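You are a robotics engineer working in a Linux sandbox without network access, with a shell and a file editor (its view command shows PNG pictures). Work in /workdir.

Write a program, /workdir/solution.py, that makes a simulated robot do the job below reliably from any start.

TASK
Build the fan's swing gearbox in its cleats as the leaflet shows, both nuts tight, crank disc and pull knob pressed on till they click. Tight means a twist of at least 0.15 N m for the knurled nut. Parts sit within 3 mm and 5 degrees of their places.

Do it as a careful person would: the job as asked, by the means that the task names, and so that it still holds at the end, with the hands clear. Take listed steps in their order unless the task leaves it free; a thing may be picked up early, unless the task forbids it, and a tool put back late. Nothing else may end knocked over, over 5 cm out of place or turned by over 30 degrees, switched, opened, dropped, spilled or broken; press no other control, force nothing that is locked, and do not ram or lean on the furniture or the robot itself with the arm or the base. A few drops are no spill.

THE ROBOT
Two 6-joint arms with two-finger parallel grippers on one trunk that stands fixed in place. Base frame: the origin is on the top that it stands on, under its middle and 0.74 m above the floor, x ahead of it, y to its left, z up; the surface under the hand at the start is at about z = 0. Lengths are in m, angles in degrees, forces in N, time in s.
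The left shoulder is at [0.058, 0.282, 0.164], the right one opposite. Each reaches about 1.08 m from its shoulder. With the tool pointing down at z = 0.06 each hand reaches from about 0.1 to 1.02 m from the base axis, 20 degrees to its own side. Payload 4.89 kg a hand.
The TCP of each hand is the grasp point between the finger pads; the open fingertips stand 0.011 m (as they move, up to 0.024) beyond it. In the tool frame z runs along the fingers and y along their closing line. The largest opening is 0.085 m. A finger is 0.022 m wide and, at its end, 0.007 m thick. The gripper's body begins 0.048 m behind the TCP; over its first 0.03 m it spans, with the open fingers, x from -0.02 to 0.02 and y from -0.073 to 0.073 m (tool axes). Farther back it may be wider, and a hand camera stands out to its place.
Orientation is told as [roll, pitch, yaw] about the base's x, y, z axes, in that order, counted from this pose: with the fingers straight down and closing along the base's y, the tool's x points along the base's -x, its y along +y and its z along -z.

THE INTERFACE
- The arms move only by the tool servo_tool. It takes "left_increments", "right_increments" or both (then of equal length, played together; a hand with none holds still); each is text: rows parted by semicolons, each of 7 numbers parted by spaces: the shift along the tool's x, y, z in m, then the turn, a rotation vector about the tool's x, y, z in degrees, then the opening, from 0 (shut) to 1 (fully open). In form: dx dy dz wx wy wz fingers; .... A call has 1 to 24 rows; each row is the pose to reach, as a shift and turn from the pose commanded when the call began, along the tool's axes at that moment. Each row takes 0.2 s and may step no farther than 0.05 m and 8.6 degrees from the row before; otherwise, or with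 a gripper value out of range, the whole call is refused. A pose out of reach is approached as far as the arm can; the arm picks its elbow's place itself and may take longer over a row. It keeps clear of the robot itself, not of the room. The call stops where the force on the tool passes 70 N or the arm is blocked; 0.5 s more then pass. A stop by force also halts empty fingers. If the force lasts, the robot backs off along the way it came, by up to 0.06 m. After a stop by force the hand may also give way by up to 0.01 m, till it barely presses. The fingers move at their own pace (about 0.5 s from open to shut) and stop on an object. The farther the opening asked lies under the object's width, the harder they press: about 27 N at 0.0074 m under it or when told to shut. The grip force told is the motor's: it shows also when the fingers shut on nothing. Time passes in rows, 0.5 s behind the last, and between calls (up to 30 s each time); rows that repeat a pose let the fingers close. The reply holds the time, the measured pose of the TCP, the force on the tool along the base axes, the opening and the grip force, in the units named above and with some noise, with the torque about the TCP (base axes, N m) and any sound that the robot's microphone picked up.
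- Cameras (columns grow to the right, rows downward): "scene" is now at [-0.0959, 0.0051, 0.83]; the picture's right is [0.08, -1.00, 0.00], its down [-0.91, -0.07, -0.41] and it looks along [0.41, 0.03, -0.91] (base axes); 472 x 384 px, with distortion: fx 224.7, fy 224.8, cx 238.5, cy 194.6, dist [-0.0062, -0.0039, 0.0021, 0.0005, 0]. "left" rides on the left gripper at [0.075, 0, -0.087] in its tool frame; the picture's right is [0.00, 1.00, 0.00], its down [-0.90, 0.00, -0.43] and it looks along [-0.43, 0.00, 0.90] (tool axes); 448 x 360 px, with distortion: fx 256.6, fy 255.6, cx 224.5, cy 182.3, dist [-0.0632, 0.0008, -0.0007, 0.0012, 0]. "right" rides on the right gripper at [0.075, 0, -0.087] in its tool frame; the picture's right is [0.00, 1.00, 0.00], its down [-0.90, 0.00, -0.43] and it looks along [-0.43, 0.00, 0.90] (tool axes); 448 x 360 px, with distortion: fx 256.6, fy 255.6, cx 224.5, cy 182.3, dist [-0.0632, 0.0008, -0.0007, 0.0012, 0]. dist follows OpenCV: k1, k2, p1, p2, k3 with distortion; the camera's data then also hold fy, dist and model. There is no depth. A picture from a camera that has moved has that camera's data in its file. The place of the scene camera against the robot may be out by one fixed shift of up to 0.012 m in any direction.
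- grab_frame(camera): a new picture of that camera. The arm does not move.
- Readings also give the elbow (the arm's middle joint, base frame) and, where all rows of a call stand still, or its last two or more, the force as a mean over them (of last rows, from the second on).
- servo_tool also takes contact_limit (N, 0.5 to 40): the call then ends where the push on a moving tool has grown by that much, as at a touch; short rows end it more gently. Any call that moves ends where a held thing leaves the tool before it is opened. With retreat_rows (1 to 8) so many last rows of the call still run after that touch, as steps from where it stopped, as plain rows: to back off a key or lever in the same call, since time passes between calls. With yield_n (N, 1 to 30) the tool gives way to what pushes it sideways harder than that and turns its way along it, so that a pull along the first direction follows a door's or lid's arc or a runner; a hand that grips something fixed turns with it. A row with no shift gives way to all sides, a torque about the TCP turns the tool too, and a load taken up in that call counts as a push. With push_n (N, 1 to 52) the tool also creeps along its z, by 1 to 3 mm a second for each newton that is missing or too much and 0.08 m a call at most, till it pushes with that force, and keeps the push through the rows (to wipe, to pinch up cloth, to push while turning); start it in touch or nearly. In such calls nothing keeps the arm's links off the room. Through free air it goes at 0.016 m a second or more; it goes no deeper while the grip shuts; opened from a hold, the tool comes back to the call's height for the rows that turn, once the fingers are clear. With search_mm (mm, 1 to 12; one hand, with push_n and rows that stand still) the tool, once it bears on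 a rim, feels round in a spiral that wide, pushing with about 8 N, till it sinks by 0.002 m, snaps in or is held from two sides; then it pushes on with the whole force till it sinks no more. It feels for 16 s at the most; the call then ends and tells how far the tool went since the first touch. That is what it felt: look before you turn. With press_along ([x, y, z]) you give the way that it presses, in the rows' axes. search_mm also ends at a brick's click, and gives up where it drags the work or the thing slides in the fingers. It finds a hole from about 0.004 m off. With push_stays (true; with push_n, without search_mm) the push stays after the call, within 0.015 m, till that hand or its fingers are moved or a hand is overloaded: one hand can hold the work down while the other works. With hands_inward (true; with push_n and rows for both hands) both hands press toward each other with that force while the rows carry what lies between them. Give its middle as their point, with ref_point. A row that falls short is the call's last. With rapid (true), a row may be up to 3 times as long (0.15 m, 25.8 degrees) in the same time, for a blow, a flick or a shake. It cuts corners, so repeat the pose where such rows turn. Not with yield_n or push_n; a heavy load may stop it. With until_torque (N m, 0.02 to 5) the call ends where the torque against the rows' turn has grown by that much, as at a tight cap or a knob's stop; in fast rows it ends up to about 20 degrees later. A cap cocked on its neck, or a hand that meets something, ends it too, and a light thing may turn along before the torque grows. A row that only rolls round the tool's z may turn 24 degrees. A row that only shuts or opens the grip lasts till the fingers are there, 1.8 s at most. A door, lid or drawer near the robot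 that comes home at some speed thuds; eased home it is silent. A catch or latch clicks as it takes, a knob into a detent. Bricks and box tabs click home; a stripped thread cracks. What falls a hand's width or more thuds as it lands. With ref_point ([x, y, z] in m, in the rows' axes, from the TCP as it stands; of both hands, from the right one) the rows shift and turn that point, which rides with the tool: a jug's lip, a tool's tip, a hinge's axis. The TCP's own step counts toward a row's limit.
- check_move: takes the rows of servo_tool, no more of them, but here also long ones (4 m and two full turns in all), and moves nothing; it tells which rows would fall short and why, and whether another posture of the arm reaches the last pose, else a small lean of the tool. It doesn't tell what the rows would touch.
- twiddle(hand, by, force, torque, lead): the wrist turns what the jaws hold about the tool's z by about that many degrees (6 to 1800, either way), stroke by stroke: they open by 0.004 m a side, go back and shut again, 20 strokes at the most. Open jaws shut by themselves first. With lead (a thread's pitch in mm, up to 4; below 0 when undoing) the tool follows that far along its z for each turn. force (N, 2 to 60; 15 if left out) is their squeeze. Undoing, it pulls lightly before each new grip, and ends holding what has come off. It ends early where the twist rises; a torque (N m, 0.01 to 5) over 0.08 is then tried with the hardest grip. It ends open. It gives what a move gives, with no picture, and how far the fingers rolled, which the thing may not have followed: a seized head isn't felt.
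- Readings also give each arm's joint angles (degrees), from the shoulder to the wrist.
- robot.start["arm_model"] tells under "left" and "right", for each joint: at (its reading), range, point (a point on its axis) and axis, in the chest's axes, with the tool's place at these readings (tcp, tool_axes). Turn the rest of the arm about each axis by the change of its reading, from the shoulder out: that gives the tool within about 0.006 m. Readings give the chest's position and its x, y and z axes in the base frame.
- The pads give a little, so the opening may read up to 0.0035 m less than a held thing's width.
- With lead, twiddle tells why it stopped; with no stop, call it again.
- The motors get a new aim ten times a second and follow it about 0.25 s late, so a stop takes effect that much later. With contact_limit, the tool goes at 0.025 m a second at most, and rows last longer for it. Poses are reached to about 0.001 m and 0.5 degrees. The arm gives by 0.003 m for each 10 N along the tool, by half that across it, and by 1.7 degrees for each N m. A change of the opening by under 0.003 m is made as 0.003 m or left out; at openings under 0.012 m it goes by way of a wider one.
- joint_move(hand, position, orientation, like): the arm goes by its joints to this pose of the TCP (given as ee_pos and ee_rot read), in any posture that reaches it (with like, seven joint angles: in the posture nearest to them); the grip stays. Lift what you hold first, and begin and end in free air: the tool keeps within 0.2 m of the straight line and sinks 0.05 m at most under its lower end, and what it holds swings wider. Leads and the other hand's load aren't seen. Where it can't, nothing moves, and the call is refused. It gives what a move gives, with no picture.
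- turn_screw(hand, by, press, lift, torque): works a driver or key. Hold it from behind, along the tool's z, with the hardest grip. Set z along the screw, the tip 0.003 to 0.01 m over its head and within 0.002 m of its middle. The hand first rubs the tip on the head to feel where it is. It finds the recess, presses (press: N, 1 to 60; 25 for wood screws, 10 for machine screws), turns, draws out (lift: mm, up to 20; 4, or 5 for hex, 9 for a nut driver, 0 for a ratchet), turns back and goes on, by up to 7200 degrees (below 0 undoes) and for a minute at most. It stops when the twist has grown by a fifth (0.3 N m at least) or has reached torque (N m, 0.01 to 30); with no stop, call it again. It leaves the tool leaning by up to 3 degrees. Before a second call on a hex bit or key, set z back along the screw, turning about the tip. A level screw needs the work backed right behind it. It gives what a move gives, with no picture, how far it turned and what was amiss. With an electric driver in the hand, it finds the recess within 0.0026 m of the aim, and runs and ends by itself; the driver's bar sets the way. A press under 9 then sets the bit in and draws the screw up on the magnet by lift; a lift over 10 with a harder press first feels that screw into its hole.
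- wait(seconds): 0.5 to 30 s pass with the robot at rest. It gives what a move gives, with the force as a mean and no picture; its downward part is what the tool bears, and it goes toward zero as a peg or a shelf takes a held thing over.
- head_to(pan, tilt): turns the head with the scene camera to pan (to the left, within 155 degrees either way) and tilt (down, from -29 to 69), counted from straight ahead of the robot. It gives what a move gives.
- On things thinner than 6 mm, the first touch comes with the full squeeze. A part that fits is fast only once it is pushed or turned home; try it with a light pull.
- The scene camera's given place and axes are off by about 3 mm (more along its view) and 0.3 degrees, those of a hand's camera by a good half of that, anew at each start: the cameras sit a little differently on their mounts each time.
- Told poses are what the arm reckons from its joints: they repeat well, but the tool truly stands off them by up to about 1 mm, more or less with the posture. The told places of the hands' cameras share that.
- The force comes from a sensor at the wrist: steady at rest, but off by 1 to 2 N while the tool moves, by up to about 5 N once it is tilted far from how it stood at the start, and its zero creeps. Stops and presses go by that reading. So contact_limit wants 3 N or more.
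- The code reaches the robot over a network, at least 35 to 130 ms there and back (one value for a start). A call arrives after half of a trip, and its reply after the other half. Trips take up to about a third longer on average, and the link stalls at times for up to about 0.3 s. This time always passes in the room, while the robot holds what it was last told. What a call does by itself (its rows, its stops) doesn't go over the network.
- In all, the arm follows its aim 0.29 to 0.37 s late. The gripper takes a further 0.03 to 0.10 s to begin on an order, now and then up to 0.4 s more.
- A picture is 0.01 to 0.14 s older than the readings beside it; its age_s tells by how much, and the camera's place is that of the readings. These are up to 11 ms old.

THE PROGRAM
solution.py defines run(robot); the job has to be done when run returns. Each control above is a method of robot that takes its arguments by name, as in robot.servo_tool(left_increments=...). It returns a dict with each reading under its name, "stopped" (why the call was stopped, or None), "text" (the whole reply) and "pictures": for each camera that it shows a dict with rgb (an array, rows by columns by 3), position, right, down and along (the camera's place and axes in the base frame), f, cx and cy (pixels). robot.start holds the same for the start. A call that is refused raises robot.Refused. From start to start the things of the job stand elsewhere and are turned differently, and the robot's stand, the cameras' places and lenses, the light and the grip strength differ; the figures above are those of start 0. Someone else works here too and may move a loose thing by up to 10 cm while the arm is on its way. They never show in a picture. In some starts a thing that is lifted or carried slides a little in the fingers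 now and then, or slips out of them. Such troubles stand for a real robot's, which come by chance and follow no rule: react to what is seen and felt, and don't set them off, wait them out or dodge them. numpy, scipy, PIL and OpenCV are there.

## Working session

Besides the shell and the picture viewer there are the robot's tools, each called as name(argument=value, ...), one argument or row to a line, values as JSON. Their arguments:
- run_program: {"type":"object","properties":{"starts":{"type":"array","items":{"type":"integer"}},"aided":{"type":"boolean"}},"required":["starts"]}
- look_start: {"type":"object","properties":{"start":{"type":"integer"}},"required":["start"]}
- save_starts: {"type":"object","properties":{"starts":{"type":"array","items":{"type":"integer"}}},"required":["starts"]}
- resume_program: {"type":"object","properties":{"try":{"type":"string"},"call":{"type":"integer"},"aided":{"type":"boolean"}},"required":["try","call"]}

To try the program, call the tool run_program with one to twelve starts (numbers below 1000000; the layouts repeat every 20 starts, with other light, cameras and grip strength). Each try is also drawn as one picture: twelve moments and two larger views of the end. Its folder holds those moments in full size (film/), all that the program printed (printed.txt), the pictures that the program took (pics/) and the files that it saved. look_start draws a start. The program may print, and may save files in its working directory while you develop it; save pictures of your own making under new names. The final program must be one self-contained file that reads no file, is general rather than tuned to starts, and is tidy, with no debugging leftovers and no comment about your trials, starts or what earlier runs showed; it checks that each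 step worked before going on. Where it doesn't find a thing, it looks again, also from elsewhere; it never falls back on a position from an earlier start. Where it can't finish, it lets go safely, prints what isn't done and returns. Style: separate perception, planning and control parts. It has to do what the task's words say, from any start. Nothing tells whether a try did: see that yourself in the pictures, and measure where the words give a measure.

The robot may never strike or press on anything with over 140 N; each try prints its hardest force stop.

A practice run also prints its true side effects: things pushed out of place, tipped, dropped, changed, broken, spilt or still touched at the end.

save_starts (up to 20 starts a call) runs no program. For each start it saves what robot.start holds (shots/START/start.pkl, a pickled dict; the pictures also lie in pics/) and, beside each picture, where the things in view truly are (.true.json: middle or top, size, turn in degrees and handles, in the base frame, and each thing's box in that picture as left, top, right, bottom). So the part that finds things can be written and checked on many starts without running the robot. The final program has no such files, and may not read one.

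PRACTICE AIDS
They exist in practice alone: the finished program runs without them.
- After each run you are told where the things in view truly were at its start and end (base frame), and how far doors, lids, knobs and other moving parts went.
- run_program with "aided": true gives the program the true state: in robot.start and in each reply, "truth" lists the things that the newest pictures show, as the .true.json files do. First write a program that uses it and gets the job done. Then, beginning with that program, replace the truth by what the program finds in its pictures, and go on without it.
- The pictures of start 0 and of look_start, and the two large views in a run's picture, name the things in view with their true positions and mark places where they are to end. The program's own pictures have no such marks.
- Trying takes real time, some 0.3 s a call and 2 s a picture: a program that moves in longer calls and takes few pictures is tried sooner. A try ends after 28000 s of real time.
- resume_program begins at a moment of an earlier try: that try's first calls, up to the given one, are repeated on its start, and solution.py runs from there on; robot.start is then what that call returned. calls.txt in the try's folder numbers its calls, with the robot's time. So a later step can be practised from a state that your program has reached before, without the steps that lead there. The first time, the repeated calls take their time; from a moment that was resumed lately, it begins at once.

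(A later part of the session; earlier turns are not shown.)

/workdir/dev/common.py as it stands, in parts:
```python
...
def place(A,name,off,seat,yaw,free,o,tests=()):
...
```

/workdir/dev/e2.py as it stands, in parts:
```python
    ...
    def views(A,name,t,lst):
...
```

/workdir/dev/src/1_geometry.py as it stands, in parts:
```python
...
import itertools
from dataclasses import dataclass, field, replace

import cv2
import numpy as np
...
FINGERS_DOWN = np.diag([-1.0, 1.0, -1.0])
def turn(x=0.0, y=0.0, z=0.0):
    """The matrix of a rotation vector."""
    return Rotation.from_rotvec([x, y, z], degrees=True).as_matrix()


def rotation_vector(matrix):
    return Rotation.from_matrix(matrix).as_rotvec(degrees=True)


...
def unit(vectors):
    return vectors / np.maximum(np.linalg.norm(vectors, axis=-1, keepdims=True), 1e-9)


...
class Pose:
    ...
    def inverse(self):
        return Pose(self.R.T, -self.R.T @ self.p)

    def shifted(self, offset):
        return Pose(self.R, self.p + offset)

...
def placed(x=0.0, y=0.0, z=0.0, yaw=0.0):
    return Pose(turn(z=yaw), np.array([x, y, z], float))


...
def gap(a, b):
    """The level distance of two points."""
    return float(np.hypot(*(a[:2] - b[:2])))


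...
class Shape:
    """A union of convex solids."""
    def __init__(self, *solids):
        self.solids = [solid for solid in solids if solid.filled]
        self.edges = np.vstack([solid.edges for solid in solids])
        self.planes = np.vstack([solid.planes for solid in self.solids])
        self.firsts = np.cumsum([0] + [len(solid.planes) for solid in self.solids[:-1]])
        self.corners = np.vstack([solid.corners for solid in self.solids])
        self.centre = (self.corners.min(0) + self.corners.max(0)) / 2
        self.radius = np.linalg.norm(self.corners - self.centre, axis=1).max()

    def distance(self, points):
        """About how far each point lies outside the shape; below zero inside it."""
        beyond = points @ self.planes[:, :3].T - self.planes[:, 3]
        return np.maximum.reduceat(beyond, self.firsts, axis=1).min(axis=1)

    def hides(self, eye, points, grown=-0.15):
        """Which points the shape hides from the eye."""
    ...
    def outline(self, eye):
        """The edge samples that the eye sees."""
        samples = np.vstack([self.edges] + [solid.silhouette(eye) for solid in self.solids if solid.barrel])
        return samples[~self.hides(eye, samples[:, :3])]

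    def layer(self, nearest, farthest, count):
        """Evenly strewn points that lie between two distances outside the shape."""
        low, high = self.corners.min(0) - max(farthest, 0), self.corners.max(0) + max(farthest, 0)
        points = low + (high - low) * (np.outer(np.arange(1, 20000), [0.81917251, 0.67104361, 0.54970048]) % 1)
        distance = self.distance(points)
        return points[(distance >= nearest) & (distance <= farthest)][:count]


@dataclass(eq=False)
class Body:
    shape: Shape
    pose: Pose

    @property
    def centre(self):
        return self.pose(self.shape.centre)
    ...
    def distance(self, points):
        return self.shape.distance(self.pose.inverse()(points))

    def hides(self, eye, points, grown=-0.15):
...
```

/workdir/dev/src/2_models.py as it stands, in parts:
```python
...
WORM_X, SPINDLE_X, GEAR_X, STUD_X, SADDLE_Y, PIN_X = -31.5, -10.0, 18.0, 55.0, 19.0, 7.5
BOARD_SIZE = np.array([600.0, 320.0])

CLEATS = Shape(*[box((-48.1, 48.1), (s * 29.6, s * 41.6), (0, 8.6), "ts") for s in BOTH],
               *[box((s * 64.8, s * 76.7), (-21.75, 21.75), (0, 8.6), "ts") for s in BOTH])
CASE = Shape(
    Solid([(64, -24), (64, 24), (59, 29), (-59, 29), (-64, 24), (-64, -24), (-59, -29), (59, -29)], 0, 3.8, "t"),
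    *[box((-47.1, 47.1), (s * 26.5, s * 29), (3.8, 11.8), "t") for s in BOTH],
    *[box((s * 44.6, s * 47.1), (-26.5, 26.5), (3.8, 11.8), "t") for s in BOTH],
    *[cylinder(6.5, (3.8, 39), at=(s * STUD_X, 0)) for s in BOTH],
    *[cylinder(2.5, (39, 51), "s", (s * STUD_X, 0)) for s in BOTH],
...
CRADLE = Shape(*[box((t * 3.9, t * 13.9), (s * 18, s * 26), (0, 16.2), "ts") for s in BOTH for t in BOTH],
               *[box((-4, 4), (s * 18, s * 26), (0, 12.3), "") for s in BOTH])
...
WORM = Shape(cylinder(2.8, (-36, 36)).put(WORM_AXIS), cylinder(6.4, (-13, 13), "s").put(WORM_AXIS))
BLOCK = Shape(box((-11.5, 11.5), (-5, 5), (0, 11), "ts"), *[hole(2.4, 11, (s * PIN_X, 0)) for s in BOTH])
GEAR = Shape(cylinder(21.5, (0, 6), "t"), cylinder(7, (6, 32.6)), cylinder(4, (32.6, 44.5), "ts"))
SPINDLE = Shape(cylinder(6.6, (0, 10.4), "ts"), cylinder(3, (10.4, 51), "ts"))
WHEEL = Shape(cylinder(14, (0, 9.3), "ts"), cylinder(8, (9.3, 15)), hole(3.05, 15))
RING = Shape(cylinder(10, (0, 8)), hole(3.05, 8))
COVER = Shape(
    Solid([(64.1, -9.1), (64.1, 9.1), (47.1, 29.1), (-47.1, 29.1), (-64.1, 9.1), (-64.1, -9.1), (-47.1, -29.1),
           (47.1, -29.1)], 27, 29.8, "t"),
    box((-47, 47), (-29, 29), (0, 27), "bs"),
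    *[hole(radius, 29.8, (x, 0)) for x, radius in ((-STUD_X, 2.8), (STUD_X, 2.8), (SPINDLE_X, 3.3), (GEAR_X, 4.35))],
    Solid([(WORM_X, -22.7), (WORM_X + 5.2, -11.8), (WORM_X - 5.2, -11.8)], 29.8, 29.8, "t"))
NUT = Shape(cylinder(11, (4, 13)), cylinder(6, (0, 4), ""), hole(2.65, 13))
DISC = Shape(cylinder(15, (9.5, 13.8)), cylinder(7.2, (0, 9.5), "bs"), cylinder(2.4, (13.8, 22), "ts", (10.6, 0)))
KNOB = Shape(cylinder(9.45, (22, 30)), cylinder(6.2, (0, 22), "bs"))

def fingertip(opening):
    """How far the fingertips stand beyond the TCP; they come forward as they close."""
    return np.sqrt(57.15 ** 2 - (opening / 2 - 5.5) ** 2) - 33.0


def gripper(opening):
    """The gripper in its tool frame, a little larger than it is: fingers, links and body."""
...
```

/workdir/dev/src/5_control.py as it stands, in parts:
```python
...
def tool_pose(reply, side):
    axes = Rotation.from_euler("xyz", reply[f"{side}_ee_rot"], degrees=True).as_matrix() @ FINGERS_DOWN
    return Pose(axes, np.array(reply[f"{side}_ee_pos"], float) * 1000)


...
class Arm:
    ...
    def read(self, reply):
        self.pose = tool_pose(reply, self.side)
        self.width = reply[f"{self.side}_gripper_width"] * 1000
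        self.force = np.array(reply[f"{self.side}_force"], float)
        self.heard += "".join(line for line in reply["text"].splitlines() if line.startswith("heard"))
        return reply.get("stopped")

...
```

View /tmp/a.png

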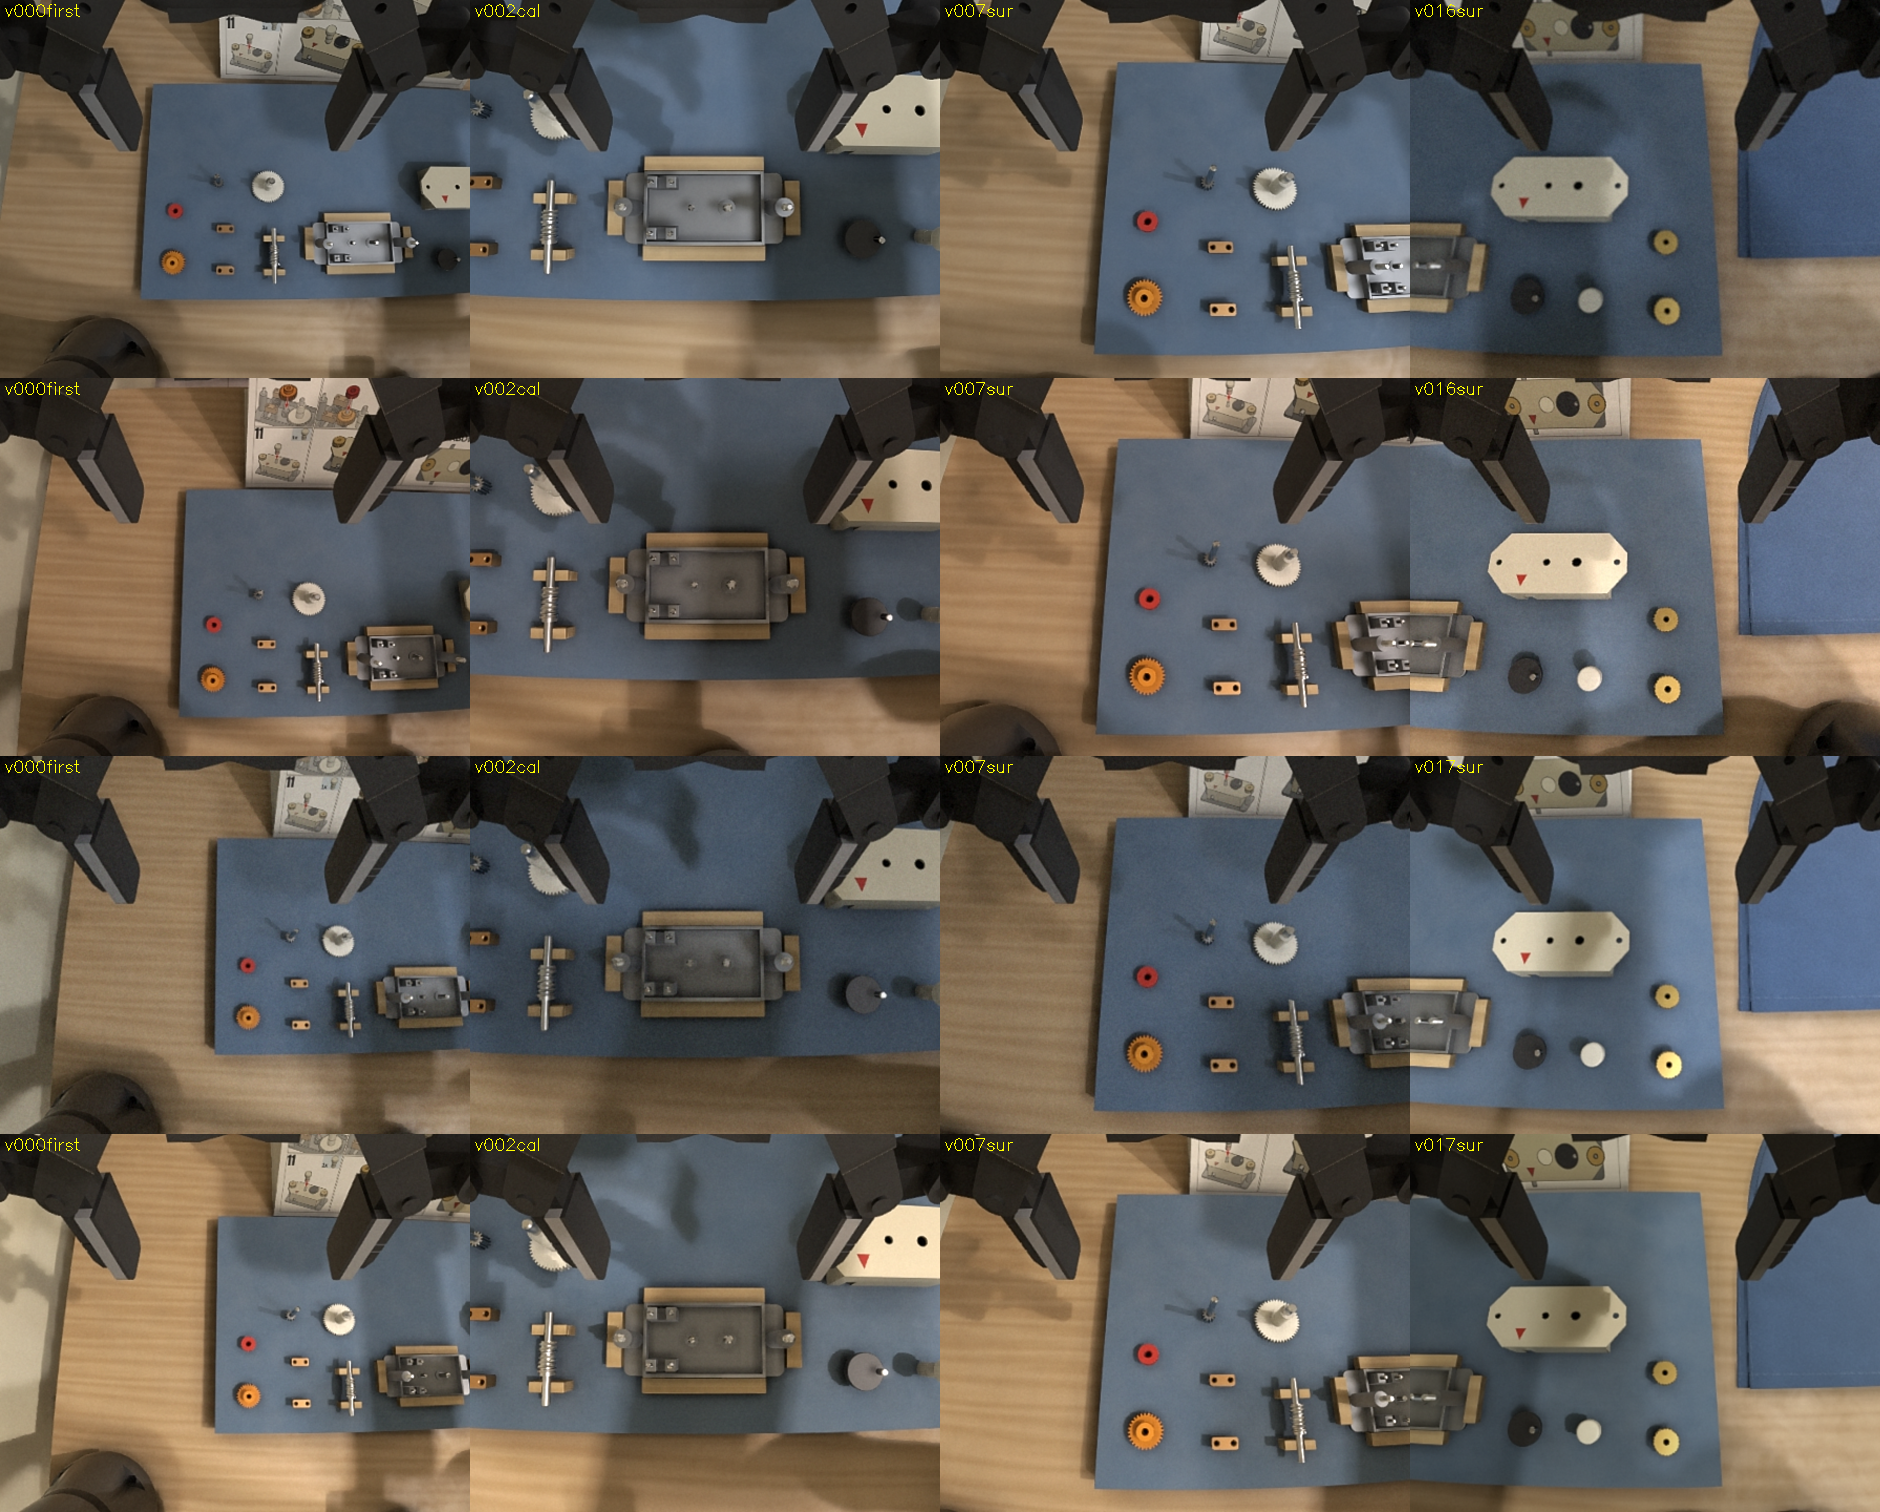

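```bash
cd /workdir; cat > dev/src/3_perception.py <<'E'
# ======================================================================================================================
# Perception
# ======================================================================================================================

class Camera:
    """A hand camera: its lens, and its mount on the tool, as told and as calibrated."""

    def __init__(self, picture, tool):
        self.focal = np.array([picture["f"], picture.get("fy", picture["f"])])
        self.centre = np.array([picture["cx"], picture["cy"]])
        self.distortion = np.array(picture.get("dist", np.zeros(5)), float)
        self.told = self.mount = tool.inverse() @ Pose(self.axes(picture), np.array(picture["position"]) * 1000)

    @staticmethod
    def axes(picture):
        told = np.column_stack([picture[axis] for axis in ("right", "down", "along")])
        return Rotation.from_matrix(told).as_matrix()

    def pixels(self, points):
        """Where points of the camera's frame show; those far out of sight come to lie off the picture."""
        x, y = (np.clip(points[..., k] / np.maximum(points[..., 2], 1e-3), -1.3, 1.3) for k in (0, 1))
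        k1, k2, p1, p2, k3 = self.distortion
        r2 = x * x + y * y
        radial = 1 + r2 * (k1 + r2 * (k2 + r2 * k3))
        bent = [x * radial + 2 * p1 * x * y + p2 * (r2 + 2 * x * x), y * radial + p1 * (r2 + 2 * y * y) + 2 * p2 * x * y]
        return np.stack(bent, axis=-1) * self.focal + self.centre


def sample(image, pixels, interpolation=cv2.INTER_LINEAR):
    """The image's values at a two-way table of pixels; zero off the picture."""
    return cv2.remap(image, pixels.astype(np.float32), None, interpolation)


class View:
    """One picture of a hand camera, with its colours told against the board's blue."""

    def __init__(self, picture, camera, tcp, opening):
        self.camera = camera
        self.tool = Pose(camera.axes(picture) @ camera.told.R.T, tcp)
        self.fingers = Body(gripper(opening), self.tool)
        self.clear = np.ones(picture["rgb"].shape[:2], np.float32)
        for solid in self.fingers.shape.solids:
            corners = camera.pixels(camera.mount.inverse()(solid.corners))
            cv2.fillConvexPoly(self.clear, cv2.convexHull(np.round(corners).astype(np.int32)), 0)
        self.clear[[0, 1, -2, -1]] = self.clear[:, [0, 1, -2, -1]] = 0

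        rgb = np.asarray(picture["rgb"], np.float32)
        self.shades = np.sqrt(cv2.GaussianBlur(rgb, (0, 0), 0.5) + 10)
        logs = np.log(cv2.GaussianBlur(rgb, (0, 0), 0.8) + 8)
        blue = (logs[..., 2] > logs[..., 0] + 0.15) & (self.clear > 0)
        board = np.median(logs[blue], axis=0) if blue.sum() > 500 else np.log([75, 100, 130])
        red, green, blue = np.moveaxis(logs - board, -1, 0)
        self.colours = np.dstack([(red + green + blue) / 3, red - green, (red + green) / 2 - blue]).astype(np.float32)

    @property
    def pose(self):
        return self.tool @ self.camera.mount

    def pixels(self, points):
        return self.camera.pixels(self.pose.inverse()(points))
E
cat > dev/off.py <<'E'
import sys,pickle,glob,cv2,numpy as np
np.set_printoptions(precision=2,suppress=True,linewidth=200)
import os
src=''.join(open(f).read() for f in sorted(glob.glob('/workdir/dev/src/*.py')))
exec(compile(src,'src','exec'))
def load(run,pat='v*'):
    st=pickle.load(open(run+'/start.pkl','rb'))
    cams={s:Camera(st['pictures'][s],tool_pose(st,s)) for s in('left','right')}
    out=[]
    for f in sorted(glob.glob(run+'/'+pat+'.pkl')):
        d=pickle.load(open(f,'rb')); v=View(d['pic'],cams[d['side']],np.array(d['pos'])*1000,d['w']*1000); v.d=d; v.name=os.path.basename(f)[:-4]; v.side=d['side']; out.append(v)
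    return out
SH={'worm shaft':WORM,'bearing block':BLOCK,'large crank gear':GEAR,'pinion spindle':SPINDLE,'worm wheel':WHEEL,'clutch ring':RING,'gearbox cover':COVER,'knurled nut':NUT,'crank disc':DISC,'pull knob':KNOB,'gear case':CASE}
def truths(v):
    return [(t['name'],Body(SH[t['name']],placed(t['centre'][0]*1000,t['centre'][1]*1000,t['foot_top_z'][0]*1000,t['yaw']))) for t in v.d['truth'] if t['name'] in SH]
def draw(v,bodies,sc=5,pad=8,full=False):
    pts=[v.pixels(b.pose(b.shape.outline(b.pose.inverse()(v.pose.p))[:,:3])) for b in bodies]
    uv=np.vstack(pts); lo=np.clip(uv.min(0)-pad,0,[440,350]).astype(int); hi=np.clip(uv.max(0)+pad,lo+5,[448,360]).astype(int)
    if full: lo=np.array([0,0]); hi=np.array([448,360])
    rgb=v.d['pic']['rgb'].copy(); rgb[v.clear==0,0]=np.minimum(255,rgb[v.clear==0,0].astype(int)+50)
    im=cv2.resize(rgb[lo[1]:hi[1],lo[0]:hi[0],::-1].copy(),None,fx=sc,fy=sc,interpolation=cv2.INTER_CUBIC)
    for a,b in((uv-lo+.5)*sc-.5): cv2.circle(im,(int(round(a)),int(round(b))),1 if sc>3 else 0,(0,255,0),-1)
    return im[::-1,::-1]
def sheet(ims,W=1800,out='/tmp/a.png'):
    rows=[[]];w=0
    for i in ims:
        i=i[:,:W]
        if w+i.shape[1]>W: rows.append([]);w=0
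        rows[-1].append(i);w+=i.shape[1]
    o=[]
    for r in rows:
        h=max(i.shape[0] for i in r); x=np.hstack([np.pad(i,((0,h-i.shape[0]),(0,0),(0,0))) for i in r]); o.append(np.pad(x,((0,0),(0,W-x.shape[1]),(0,0))))
    cv2.imwrite(out,np.vstack(o))
E
cat > /tmp/t.py <<'E'
sys_=__import__('sys'); sys_.path.insert(0,'dev')
from off import *
D={}
for s in(1,3,4,7):
    for v in load(f'runs/016_start{s}'):
        tr=truths(v)
        tr+=[('cleats',Body(CLEATS,b.pose)) for n,b in tr if n=='gear case']
        for n,b in tr:
            uv=v.pixels(b.pose(b.shape.layer(-99,-1.5,80)))[None]
            ok=sample(v.clear,uv)[0]>.99
            if ok.mean()>.9: D.setdefault(n,[]).append(np.median(sample(v.colours,uv)[0][ok],0))
        c=[b for n,b in tr if n=='gear case']
        if c:
            P=c[0].pose(np.array([[x,y,0] for x in range(-280,280,10) for y in(-60,55,140,200)])); uv=v.pixels(P)[None]; ok=sample(v.clear,uv)[0]>.99
            D.setdefault('board',[]).extend(sample(v.colours,uv)[0][ok])
for n,x in D.items():
    q=np.percentile(np.array(x),[3,50,97],axis=0); print('%-18s'%n,len(x),'lum',q[:,0],'rg',q[:,1],'yb',q[:,2])
ims=[]
for f in('f85','f60','f30','f14','f0'):
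    d=pickle.load(open(f'runs/007_start0/{f}.pkl','rb')); tool=Pose(Rotation.from_euler('xyz',d['rot'],degrees=True).as_matrix()@FINGERS_DOWN,np.array(d['pos'])*1000)
    v=View(d['pic'],Camera(d['pic'],tool),tool.p,d['w']*1000); v.d=d; ims.append(draw(v,[Body(RING,placed(*tool.p))],1.3,full=True))
sheet(ims)
E
python /tmp/t.py
```

```text
worm shaft         50 lum [-0.18  0.17  0.33] rg [0.16 0.17 0.18] yb [0.25 0.29 0.32]
bearing block      52 lum [-0.43 -0.02  0.32] rg [0.33 0.4  0.44] yb [0.57 0.72 0.8 ]
large crank gear   32 lum [0.13 0.35 0.61] rg [0.17 0.18 0.19] yb [0.29 0.31 0.38]
pinion spindle     24 lum [-0.35 -0.21  0.1 ] rg [0.1  0.12 0.16] yb [0.14 0.17 0.26]
worm wheel         20 lum [-0.13 -0.05  0.1 ] rg [0.57 0.6  0.62] yb [1.15 1.34 1.49]
clutch ring        24 lum [-0.3  -0.22 -0.13] rg [1.05 1.14 1.17] yb [0.75 0.83 0.86]
crank disc         51 lum [-0.94 -0.65  0.15] rg [0.14 0.17 0.2 ] yb [0.17 0.24 0.33]
gear case          46 lum [-0.42 -0.21  0.13] rg [0.14 0.16 0.18] yb [0.22 0.25 0.29]
cleats             47 lum [-0.18  0.08  0.39] rg [0.28 0.3  0.32] yb [0.52 0.57 0.63]
board              8101 lum [-0.5  -0.    0.59] rg [-0.02  0.01  0.2 ] yb [-0.03  0.01  0.38]
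gearbox cover      24 lum [0.28 0.6  0.78] rg [0.18 0.2  0.24] yb [0.34 0.39 0.45]
knurled nut        40 lum [0.09 0.58 1.05] rg [0.11 0.28 0.37] yb [0.17 0.74 0.89]
pull knob          20 lum [0.54 0.65 0.74] rg [0.17 0.18 0.21] yb [0.3  0.32 0.36]
```

View /tmp/a.png

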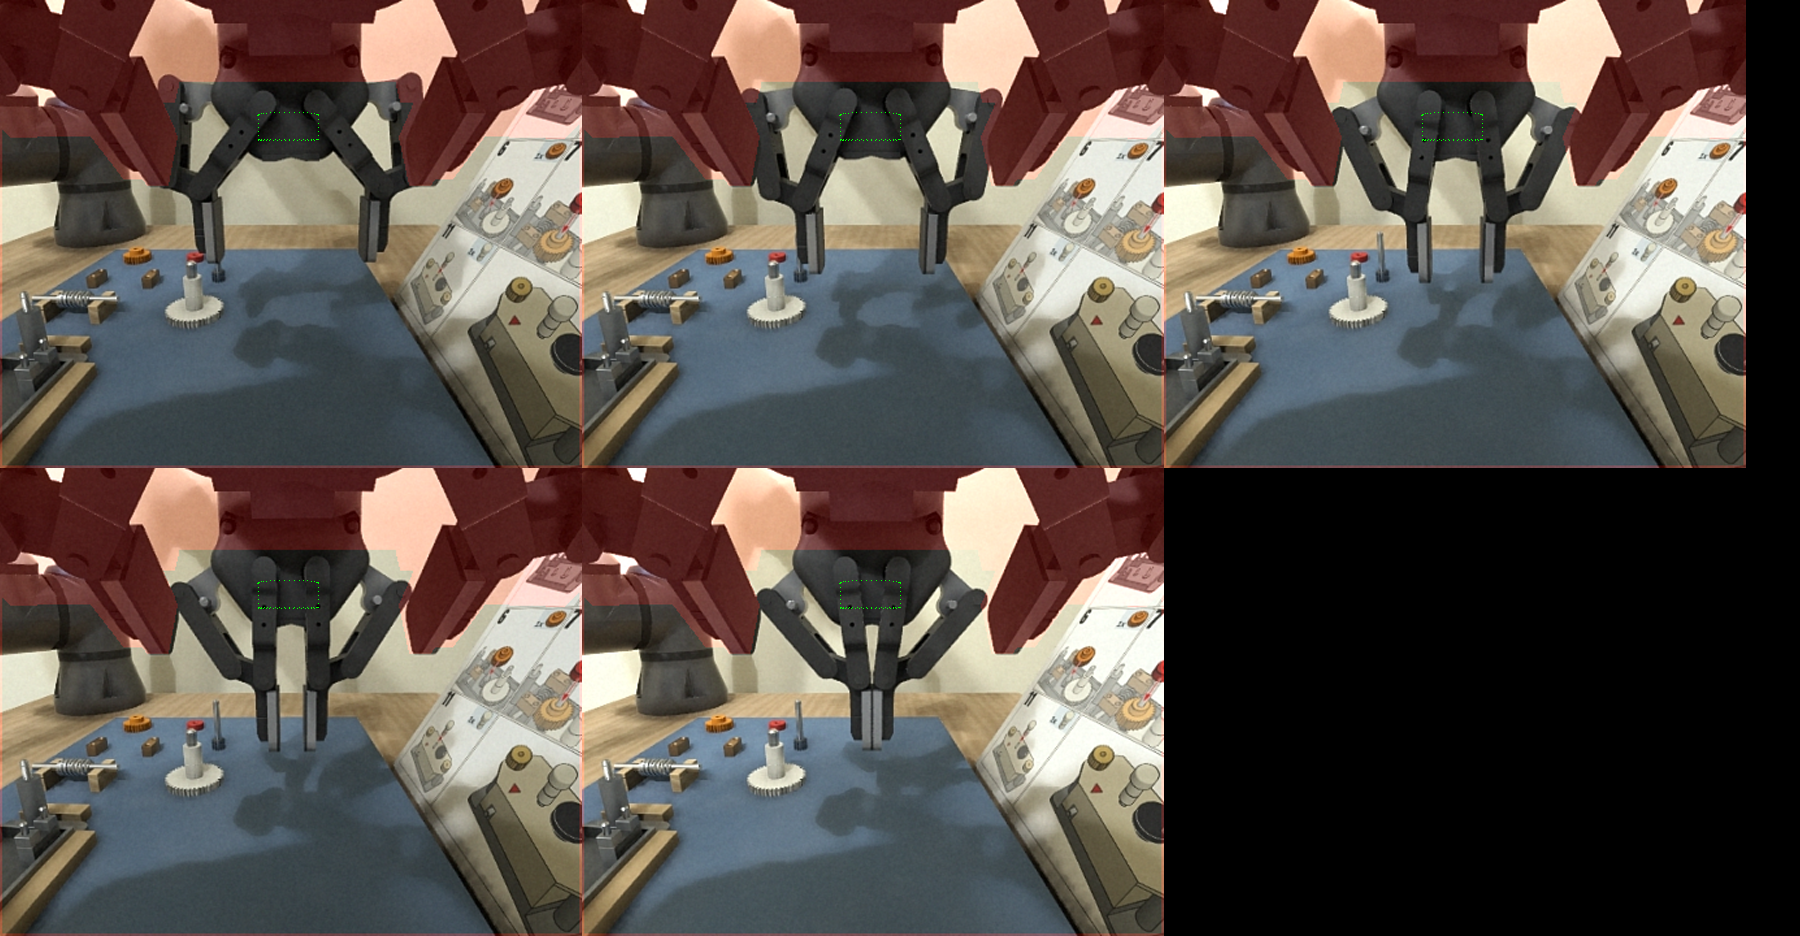

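```bash
cd /workdir; python - <<'E'
s=open('dev/src/2_models.py').read()
s=s.replace('BOARD_SIZE = np.array([600.0, 320.0])\n','BOARD_X, BOARD_Y = (-300.0, 300.0), (-75.0, 245.0)\n')
s=s.replace('''

def fingertip''','''

# Colours against the board's blue, in logarithms: red over green, yellow over blue, and the range of brightness.
# Polished metal may also glare white.
GLARE = (0.16, 0.26, 0.6, 2.0)
WOOD = ((0.30, 0.57, -0.7, 0.9),)
GREY = ((0.16, 0.25, -0.8, 0.7),)
STEEL = ((0.14, 0.22, -0.8, 2.0),)
BRONZE = ((0.40, 0.72, -0.8, 1.0), GLARE)
BRASS = ((0.28, 0.74, -0.6, 1.3), GLARE)
CREAM = ((0.19, 0.35, -0.2, 2.0),)
WHITE = ((0.18, 0.31, -0.1, 2.0),)
ORANGE = ((0.60, 1.30, -0.7, 0.7),)
RED = ((1.10, 0.80, -0.9, 0.5),)
BLACK = ((0.16, 0.23, -2.0, -0.2), (0.18, 0.24, -0.2, 0.4))


def fingertip''')
open('dev/src/2_models.py','w').write(s)
s=open('dev/src/3_perception.py').read()
s=s.replace('''.astype(np.float32)

    @property''','''.astype(np.float32)
        self.not_board = np.clip(self.colours[..., 1:] @ np.float32([5.0, 8.5]) - 0.6, 0, 1)
        self._likeness = {}

    @property''')
s+='''
    def likeness(self, colour):
        """For each pixel, from 0 to 1, how much it looks like a colour. Its later tones count less."""
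        if colour not in self._likeness:
            bright, red, yellow = np.moveaxis(self.colours, -1, 0)
            tones = [np.exp(-0.5 * (((red - r) / (0.04 + 0.13 * r)) ** 2 + ((yellow - y) / (0.06 + 0.15 * y)) ** 2
                                    + ((bright - np.clip(bright, dark, light)) / 0.15) ** 2)) * (0.6 if k else 1)
                     for k, (r, y, dark, light) in enumerate(colour)]
            self._likeness[colour] = (np.max(tones, axis=0) * self.not_board * self.clear).astype(np.float32)
        return self._likeness[colour]


def colour_share(views, colour, points):
    """For each row of points, how well they show the colour in the views that see them."""
    pixels = [view.pixels(points) for view in views]
    seen = sum(sample(view.clear, at) for view, at in zip(views, pixels))
    alike = sum(sample(view.likeness(colour), at) for view, at in zip(views, pixels))
    return (alike / np.maximum(seen, min(len(views), 1.5))).mean(axis=1)


def bare_share(views, points):
    """For each row of points, the share that lies in free air: some view sees the board through them."""
    return np.max([sample((1 - view.not_board) * view.clear, view.pixels(points)) for view in views], axis=0).mean(axis=1)


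def search(views, shape, colour, spots, rests, taken=(), count=3):
    """The likeliest poses of a shape: filled with its colour, bare around, and in no other body's place.

    Each of the rests, which are poses at the origin, is tried at each of the spots.
    """
    found = []
    for rest in rests:
        inside, around = rest(shape.core), rest(shape.shell)
        around = around[around[:, 2] > inside[:, 2].min()]
        best = spots[np.argsort(-colour_share(views, colour, spots[:, None] + inside[:10]))[:300]]
        scores = colour_share(views, colour, best[:, None] + inside) + bare_share(views, best[:, None] + around) - 1
        found += [(score, rest.shifted(spot)) for score, spot in zip(scores, best) if score > -0.1]
    poses = []
    for _, pose in sorted(found, key=lambda entry: -entry[0]):
        if len(poses) < count and all(gap(pose(shape.centre), other(shape.centre)) > 8 for other in poses) \\
                and all(np.mean(body.distance(pose(shape.core)) < 0) < 0.15 for body in taken):
            poses.append(pose)
    return poses


def edge_matches(view, body, others, reach):
    """Looks across the body's visible edges for the picture's edges, up to `reach` pixels off.

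    Gives the points, the picture's direction across the edge at each, how far off the edge lies and how clear it is.
    """
    eye = view.pose.p
    outline = body.shape.outline(body.pose.inverse()(eye))
    points = body.pose(outline[:, :3])
    pixels = view.pixels(points)
    along = view.pixels(points + outline[:, 3:] @ body.pose.R.T * 0.1) - pixels
    seen = (sample(view.clear, pixels[None])[0] > 0.99) & (np.linalg.norm(along, axis=1) > 0.03)
    for other in others:
        if other is not body and seen.any():
            seen[seen] = ~other.hides(eye, points[seen])
    if not seen.any():
        return np.empty((0, 3)), np.empty((0, 2)), np.empty(0), np.empty(0)
    points, pixels, along = points[seen], pixels[seen], unit(along[seen])
    across = along[:, ::-1] * [-1, 1]

    steps = np.arange(-reach - 0.75, reach + 0.76, 0.25)
    lines = pixels[:, None] + steps[:, None] * across[:, None]
    profile = np.mean([sample(view.shades, lines + side * along[:, None], cv2.INTER_CUBIC)
                       for side in (-0.8, 0, 0.8)], axis=0)
    slope, steps = np.linalg.norm(profile[:, 4:] - profile[:, :-4], axis=2), steps[3:-3]
    before, at, after = slope[:, :-2], slope[:, 1:-1], slope[:, 2:]
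    merit = ((at >= before) & (at > after)) * np.sqrt(at) * np.exp(-0.5 * (steps / (0.6 * reach)) ** 2)
    row, peak = np.arange(len(points)), merit.argmax(axis=1)
    before, at, after = before[row, peak], at[row, peak], after[row, peak]
    offset = steps[peak] + 0.125 * np.clip((before - after) / np.minimum(before - 2 * at + after, -1e-6), -1, 1)
    return points, across, offset, np.clip((at - 0.25) / 0.6, 0, 1) * (merit.max(axis=1) > 0)


def edge_support(views, body, others=()):
    """The share of the body's visible edges that the pictures bear out."""
    matches = [edge_matches(view, body, others, 2.0) for view in views]
    borne = np.concatenate([clarity * np.exp(-0.5 * (offset / 0.6) ** 2) for _, _, offset, clarity in matches])
    return borne.sum() / max(len(borne), 20)


def twisted(frame, twist):
    """The motion made of a shift and a turn that are told in a frame's axes, about its origin."""
    return frame @ Pose(turn(*twist[3:]), twist[:3]) @ frame.inverse()


def fit(views, body, spread, others=(), reaches=(4, 3, 2, 1.5, 1.5), frame=None, mount_spread=None):
    """Moves the body till its edges lie on the pictures' edges.

    `spread` tells how far it may be off, in three shifts and three turns of the frame (the base's axes at the body,
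    unless given). With `mount_spread` the camera's mount is calibrated along with it.
    """
    frame = frame or placed(*body.pose.p)
    start, camera = body.pose, views[0].camera
    spreads = np.concatenate([spread, np.zeros(6) if mount_spread is None else mount_spread])
    change = np.zeros(12)
    if mount_spread is not None:
        mounted = camera.told.inverse() @ camera.mount
        change[6:] = [*mounted.p, *rotation_vector(mounted.R)]
    for reach in reaches:
        rows, offsets, clarities = [], [], []
        for view in views:
            points, across, offset, clarity = edge_matches(view, body, others, reach)
            pull = np.column_stack([np.sum((view.pixels(points + d) - view.pixels(points - d)) * across, axis=1)
                                    for d in np.eye(3) / 2])
            rows.append(np.hstack([sign * block @ pivot.R for sign, pivot in ((1, frame), (-1, view.pose))
                                   for block in (pull, np.radians(np.cross(points - pivot.p, pull)))]))
            offsets.append(offset)
            clarities.append(clarity)
        rows, offsets, clarities = np.vstack(rows) * spreads, np.concatenate(offsets), np.concatenate(clarities)
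        step, so_far = np.zeros(12), change / np.where(spreads > 0, spreads, np.inf)
        for scale in (reach, reach / 2, reach / 4, reach / 5):
            weights = 2 * clarities / (1 + ((offsets - rows @ step) / scale) ** 2)
            step = np.linalg.solve((rows.T * weights) @ rows + np.eye(12), (rows.T * weights) @ offsets - so_far)
        change += step * spreads
        body.pose = twisted(frame, change[:6]) @ start
        if mount_spread is not None:
            camera.mount = camera.told @ Pose(turn(*change[9:]), change[6:9])
    return body


def grid(frame, xs, ys, spacing):
    """Spots in a rectangle of a frame's level plane."""
    return frame([(x, y, 0.0) for x in np.arange(xs[0], xs[1] + 1e-6, spacing)
                  for y in np.arange(ys[0], ys[1] + 1e-6, spacing)])


'''
open('dev/src/3_perception.py','w').write(s)
s=open('dev/src/1_geometry.py').read()
s=s.replace('''        self.solids = [solid for solid in solids if solid.filled]
''','''        self.pieces = solids
        self.solids = [solid for solid in solids if solid.filled]
''')
s=s.replace('''        return points[(distance >= nearest) & (distance <= farthest)][:count]
''','''        return points[(distance >= nearest) & (distance <= farthest)][:count]

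    @cached_property
    def core(self):
        return self.layer(-np.inf, -1.2, 50)

    @cached_property
    def shell(self):
        return self.layer(2.5, 5.0, 90)
''').replace('field, replace\n','field, replace\nfrom functools import cached_property\n')
open('dev/src/1_geometry.py','w').write(s)
E
cat > /tmp/t.py <<'E'
sys_=__import__('sys'); sys_.path.insert(0,'dev')
from off import *
import time
BOTHS=Shape(*CASE.pieces,*CLEATS.pieces)
for s in(1,3,4,7):
    V=load(f'runs/016_start{s}'); first=[v for v in V if 'first' in v.name]
    t=time.time(); P=search(first,CLEATS,WOOD,grid(placed(z=22),(100,600),(-450,450),5),[placed(yaw=a) for a in range(0,180,6)])
    C=[]
    for p in P:
        for f in(0,180):
            b=fit(first,Body(BOTHS,p@placed(yaw=f)),(9,9,3,0,0,5)); C.append((edge_support(first,b),b))
    print(s,'%.1fs'%(time.time()-t),[(round(c,2),b.pose.p.round(),round(b.pose.yaw)) for c,b in C[:4]])
    b0=max(C,key=lambda c:c[0])[1]
    for side in('left','right'):
        cal=[v for v in V if 'cal' in v.name and v.side==side]; t=time.time()
        b=fit(cal,Body(BOTHS,b0.pose),(9,9,9,0,0,5),reaches=(8,6,4,3,2,1.5,1.5),mount_spread=(2,2,3,.3,.3,.3)); m=cal[0].camera.told.inverse()@cal[0].camera.mount
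        c=fit(cal,Body(CASE,b.pose),(1,1,0,0,0,1),[Body(CLEATS,b.pose)],reaches=(2,1.5,1.5))
        print(' ',side,b.pose.p,round(b.pose.yaw,2),'sup %.2f flip %.2f'%(edge_support(cal,Body(CASE,b.pose)),edge_support(cal,Body(CASE,b.pose@placed(yaw=180)))),'mount',m.p,rotation_vector(m.R),'case alone',c.pose.p-b.pose.p,round(c.pose.yaw,2),'%.1fs'%(time.time()-t))
        sur=[v for v in V if 'sur' in v.name and v.side==side]
        spots=grid(b.pose,(-300,0) if side=='left' else (0,300),BOARD_Y,3)
        L=[('cradle',CRADLE,WOOD,range(0,180,10),0),('worm',WORM,STEEL,range(0,180,10),9),('block',BLOCK,BRONZE,range(0,180,15),0),('gear',GEAR,CREAM,[0],0),('spindle',SPINDLE,STEEL,[0],0),('wheel',WHEEL,ORANGE,[0],0),('ring',RING,RED,[0],0)] if side=='left' else [('cover',COVER,CREAM,range(0,360,10),0),('nut',NUT,BRASS,[0],0),('disc',DISC,BLACK,[-90],0),('knob',KNOB,WHITE,[0],0)]
        for n,sh,col,yaws,z in L:
            t=time.time(); P=search(sur,sh,col,spots,[placed(z=z,yaw=a) for a in yaws],[b]); out=[]
            for p in P:
                q=fit(sur,Body(sh,p),(4,4,1 if z else 0,0,0,10*(len(yaws)>1)))
                out.append('%s c%.2f b%.2f e%.2f'%(q.pose.p[:2].round(1),colour_share(sur,col,q.pose(sh.core)[None])[0],bare_share(sur,q.pose(sh.shell[sh.shell[:,2]>1])[None])[0],edge_support(sur,q)))
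            if s in(1,3) or n in('spindle','disc'): print('     %-8s'%n,' | '.join(out),'%.1fs'%(time.time()-t))
E
python /tmp/t.py
```

```text
1 1.2s [(np.float64(0.54), array([241.,  64.,  23.]), 90), (np.float64(0.64), array([241.,  64.,  23.]), -90)]
  left [242.    64.46  24.41] -90.51 sup 0.75 flip 0.60 mount [ 0.65  2.19 -1.75] [ 0.17 -0.1   0.39] case alone [ 0.01 -0.    0.  ] -90.52 0.7s
     cradle   [226.4 185.4] c0.73 b0.67 e0.72 | [187.2 250.5] c0.55 b0.57 e0.18 | [471.7 284.8] c0.51 b0.53 e0.03 0.9s
     worm     [225.1 117.3] c0.89 b0.37 e0.17 | [259.9 122.1] c0.85 b0.35 e0.18 | [226.  125.2] c0.80 b0.40 e0.29 1.2s
     block    [262.1 250.3] c0.75 b0.86 e0.78 | [207.  250.6] c0.72 b0.85 e0.75 | [262.3 259.3] c0.50 b0.80 e0.32 0.6s
     gear     [308.  195.4] c0.69 b0.63 e0.19 | [321.5 189.5] c0.91 b0.41 e0.57 | [308.5 184.3] c0.65 b0.64 e0.18 0.2s
     spindle   0.1s
     wheel    [211.9 324.4] c0.69 b0.55 e0.28 | [220.1 326.2] c0.67 b0.49 e0.37 | [211.6 316.2] c0.64 b0.54 e0.26 0.1s
     ring     [287.7 320.2] c0.80 b0.75 e0.83 | [290.7 325.4] c0.53 b0.65 e0.30 | [282.1 324.5] c0.47 b0.63 e0.22 0.1s
  right [241.96  64.91  23.71] -89.98 sup 0.62 flip 0.52 mount [-0.61  2.29 -1.13] [-0.05  0.17 -0.  ] case alone [-0. -0.  0.] -90.02 0.5s
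     cover    [ 324.7 -108.6] c0.81 b0.67 e0.08 | [ 319.9 -115.1] c0.73 b0.71 e0.05 | [ 309.7 -120.5] c0.67 b0.77 e0.06 1.4s
     nut      [ 267.  -185.1] c0.70 b0.77 e0.73 | [ 206.9 -185.2] c0.60 b0.68 e0.74 | [ 264.  -194.1] c0.42 b0.76 e0.19 0.1s
     disc     [216.9 -60. ] c0.60 b0.57 e0.43 | [213.8 -55.8] c0.58 b0.51 e0.17 0.1s
     knob     [ 216.8 -120.4] c0.96 b0.72 e0.77 | [ 337.1 -128.1] c0.77 b0.20 e0.17 | [ 324.4 -142.4] c0.81 b0.35 e0.15 0.1s
3 0.6s []Traceback (most recent call last):
  File "/tmp/t.py", line 13, in <module>
    b0=max(C,key=lambda c:c[0])[1]
       ~~~^^^^^^^^^^^^^^^^^^^^^
ValueError: max() iterable argument is empty
```

```bash
cd /workdir; cat > /tmp/t2.py <<'E'
sys_=__import__('sys'); sys_.path.insert(0,'dev')
from off import *
ims=[]
g=lambda m:cv2.cvtColor((m*255).astype(np.uint8),cv2.COLOR_GRAY2BGR)[::-1,::-1]
for s,n in((3,'v000*'),(3,'v001*'),(1,'v007*')):
    v=load(f'runs/016_start{s}',n)[0]
    ims+=[v.d['pic']['rgb'][::-1,::-1,::-1],g(v.not_board),g(v.likeness(WOOD)),g(v.likeness(STEEL))]
sheet(ims)
E
python /tmp/t2.py
```

```text
(no output)
```

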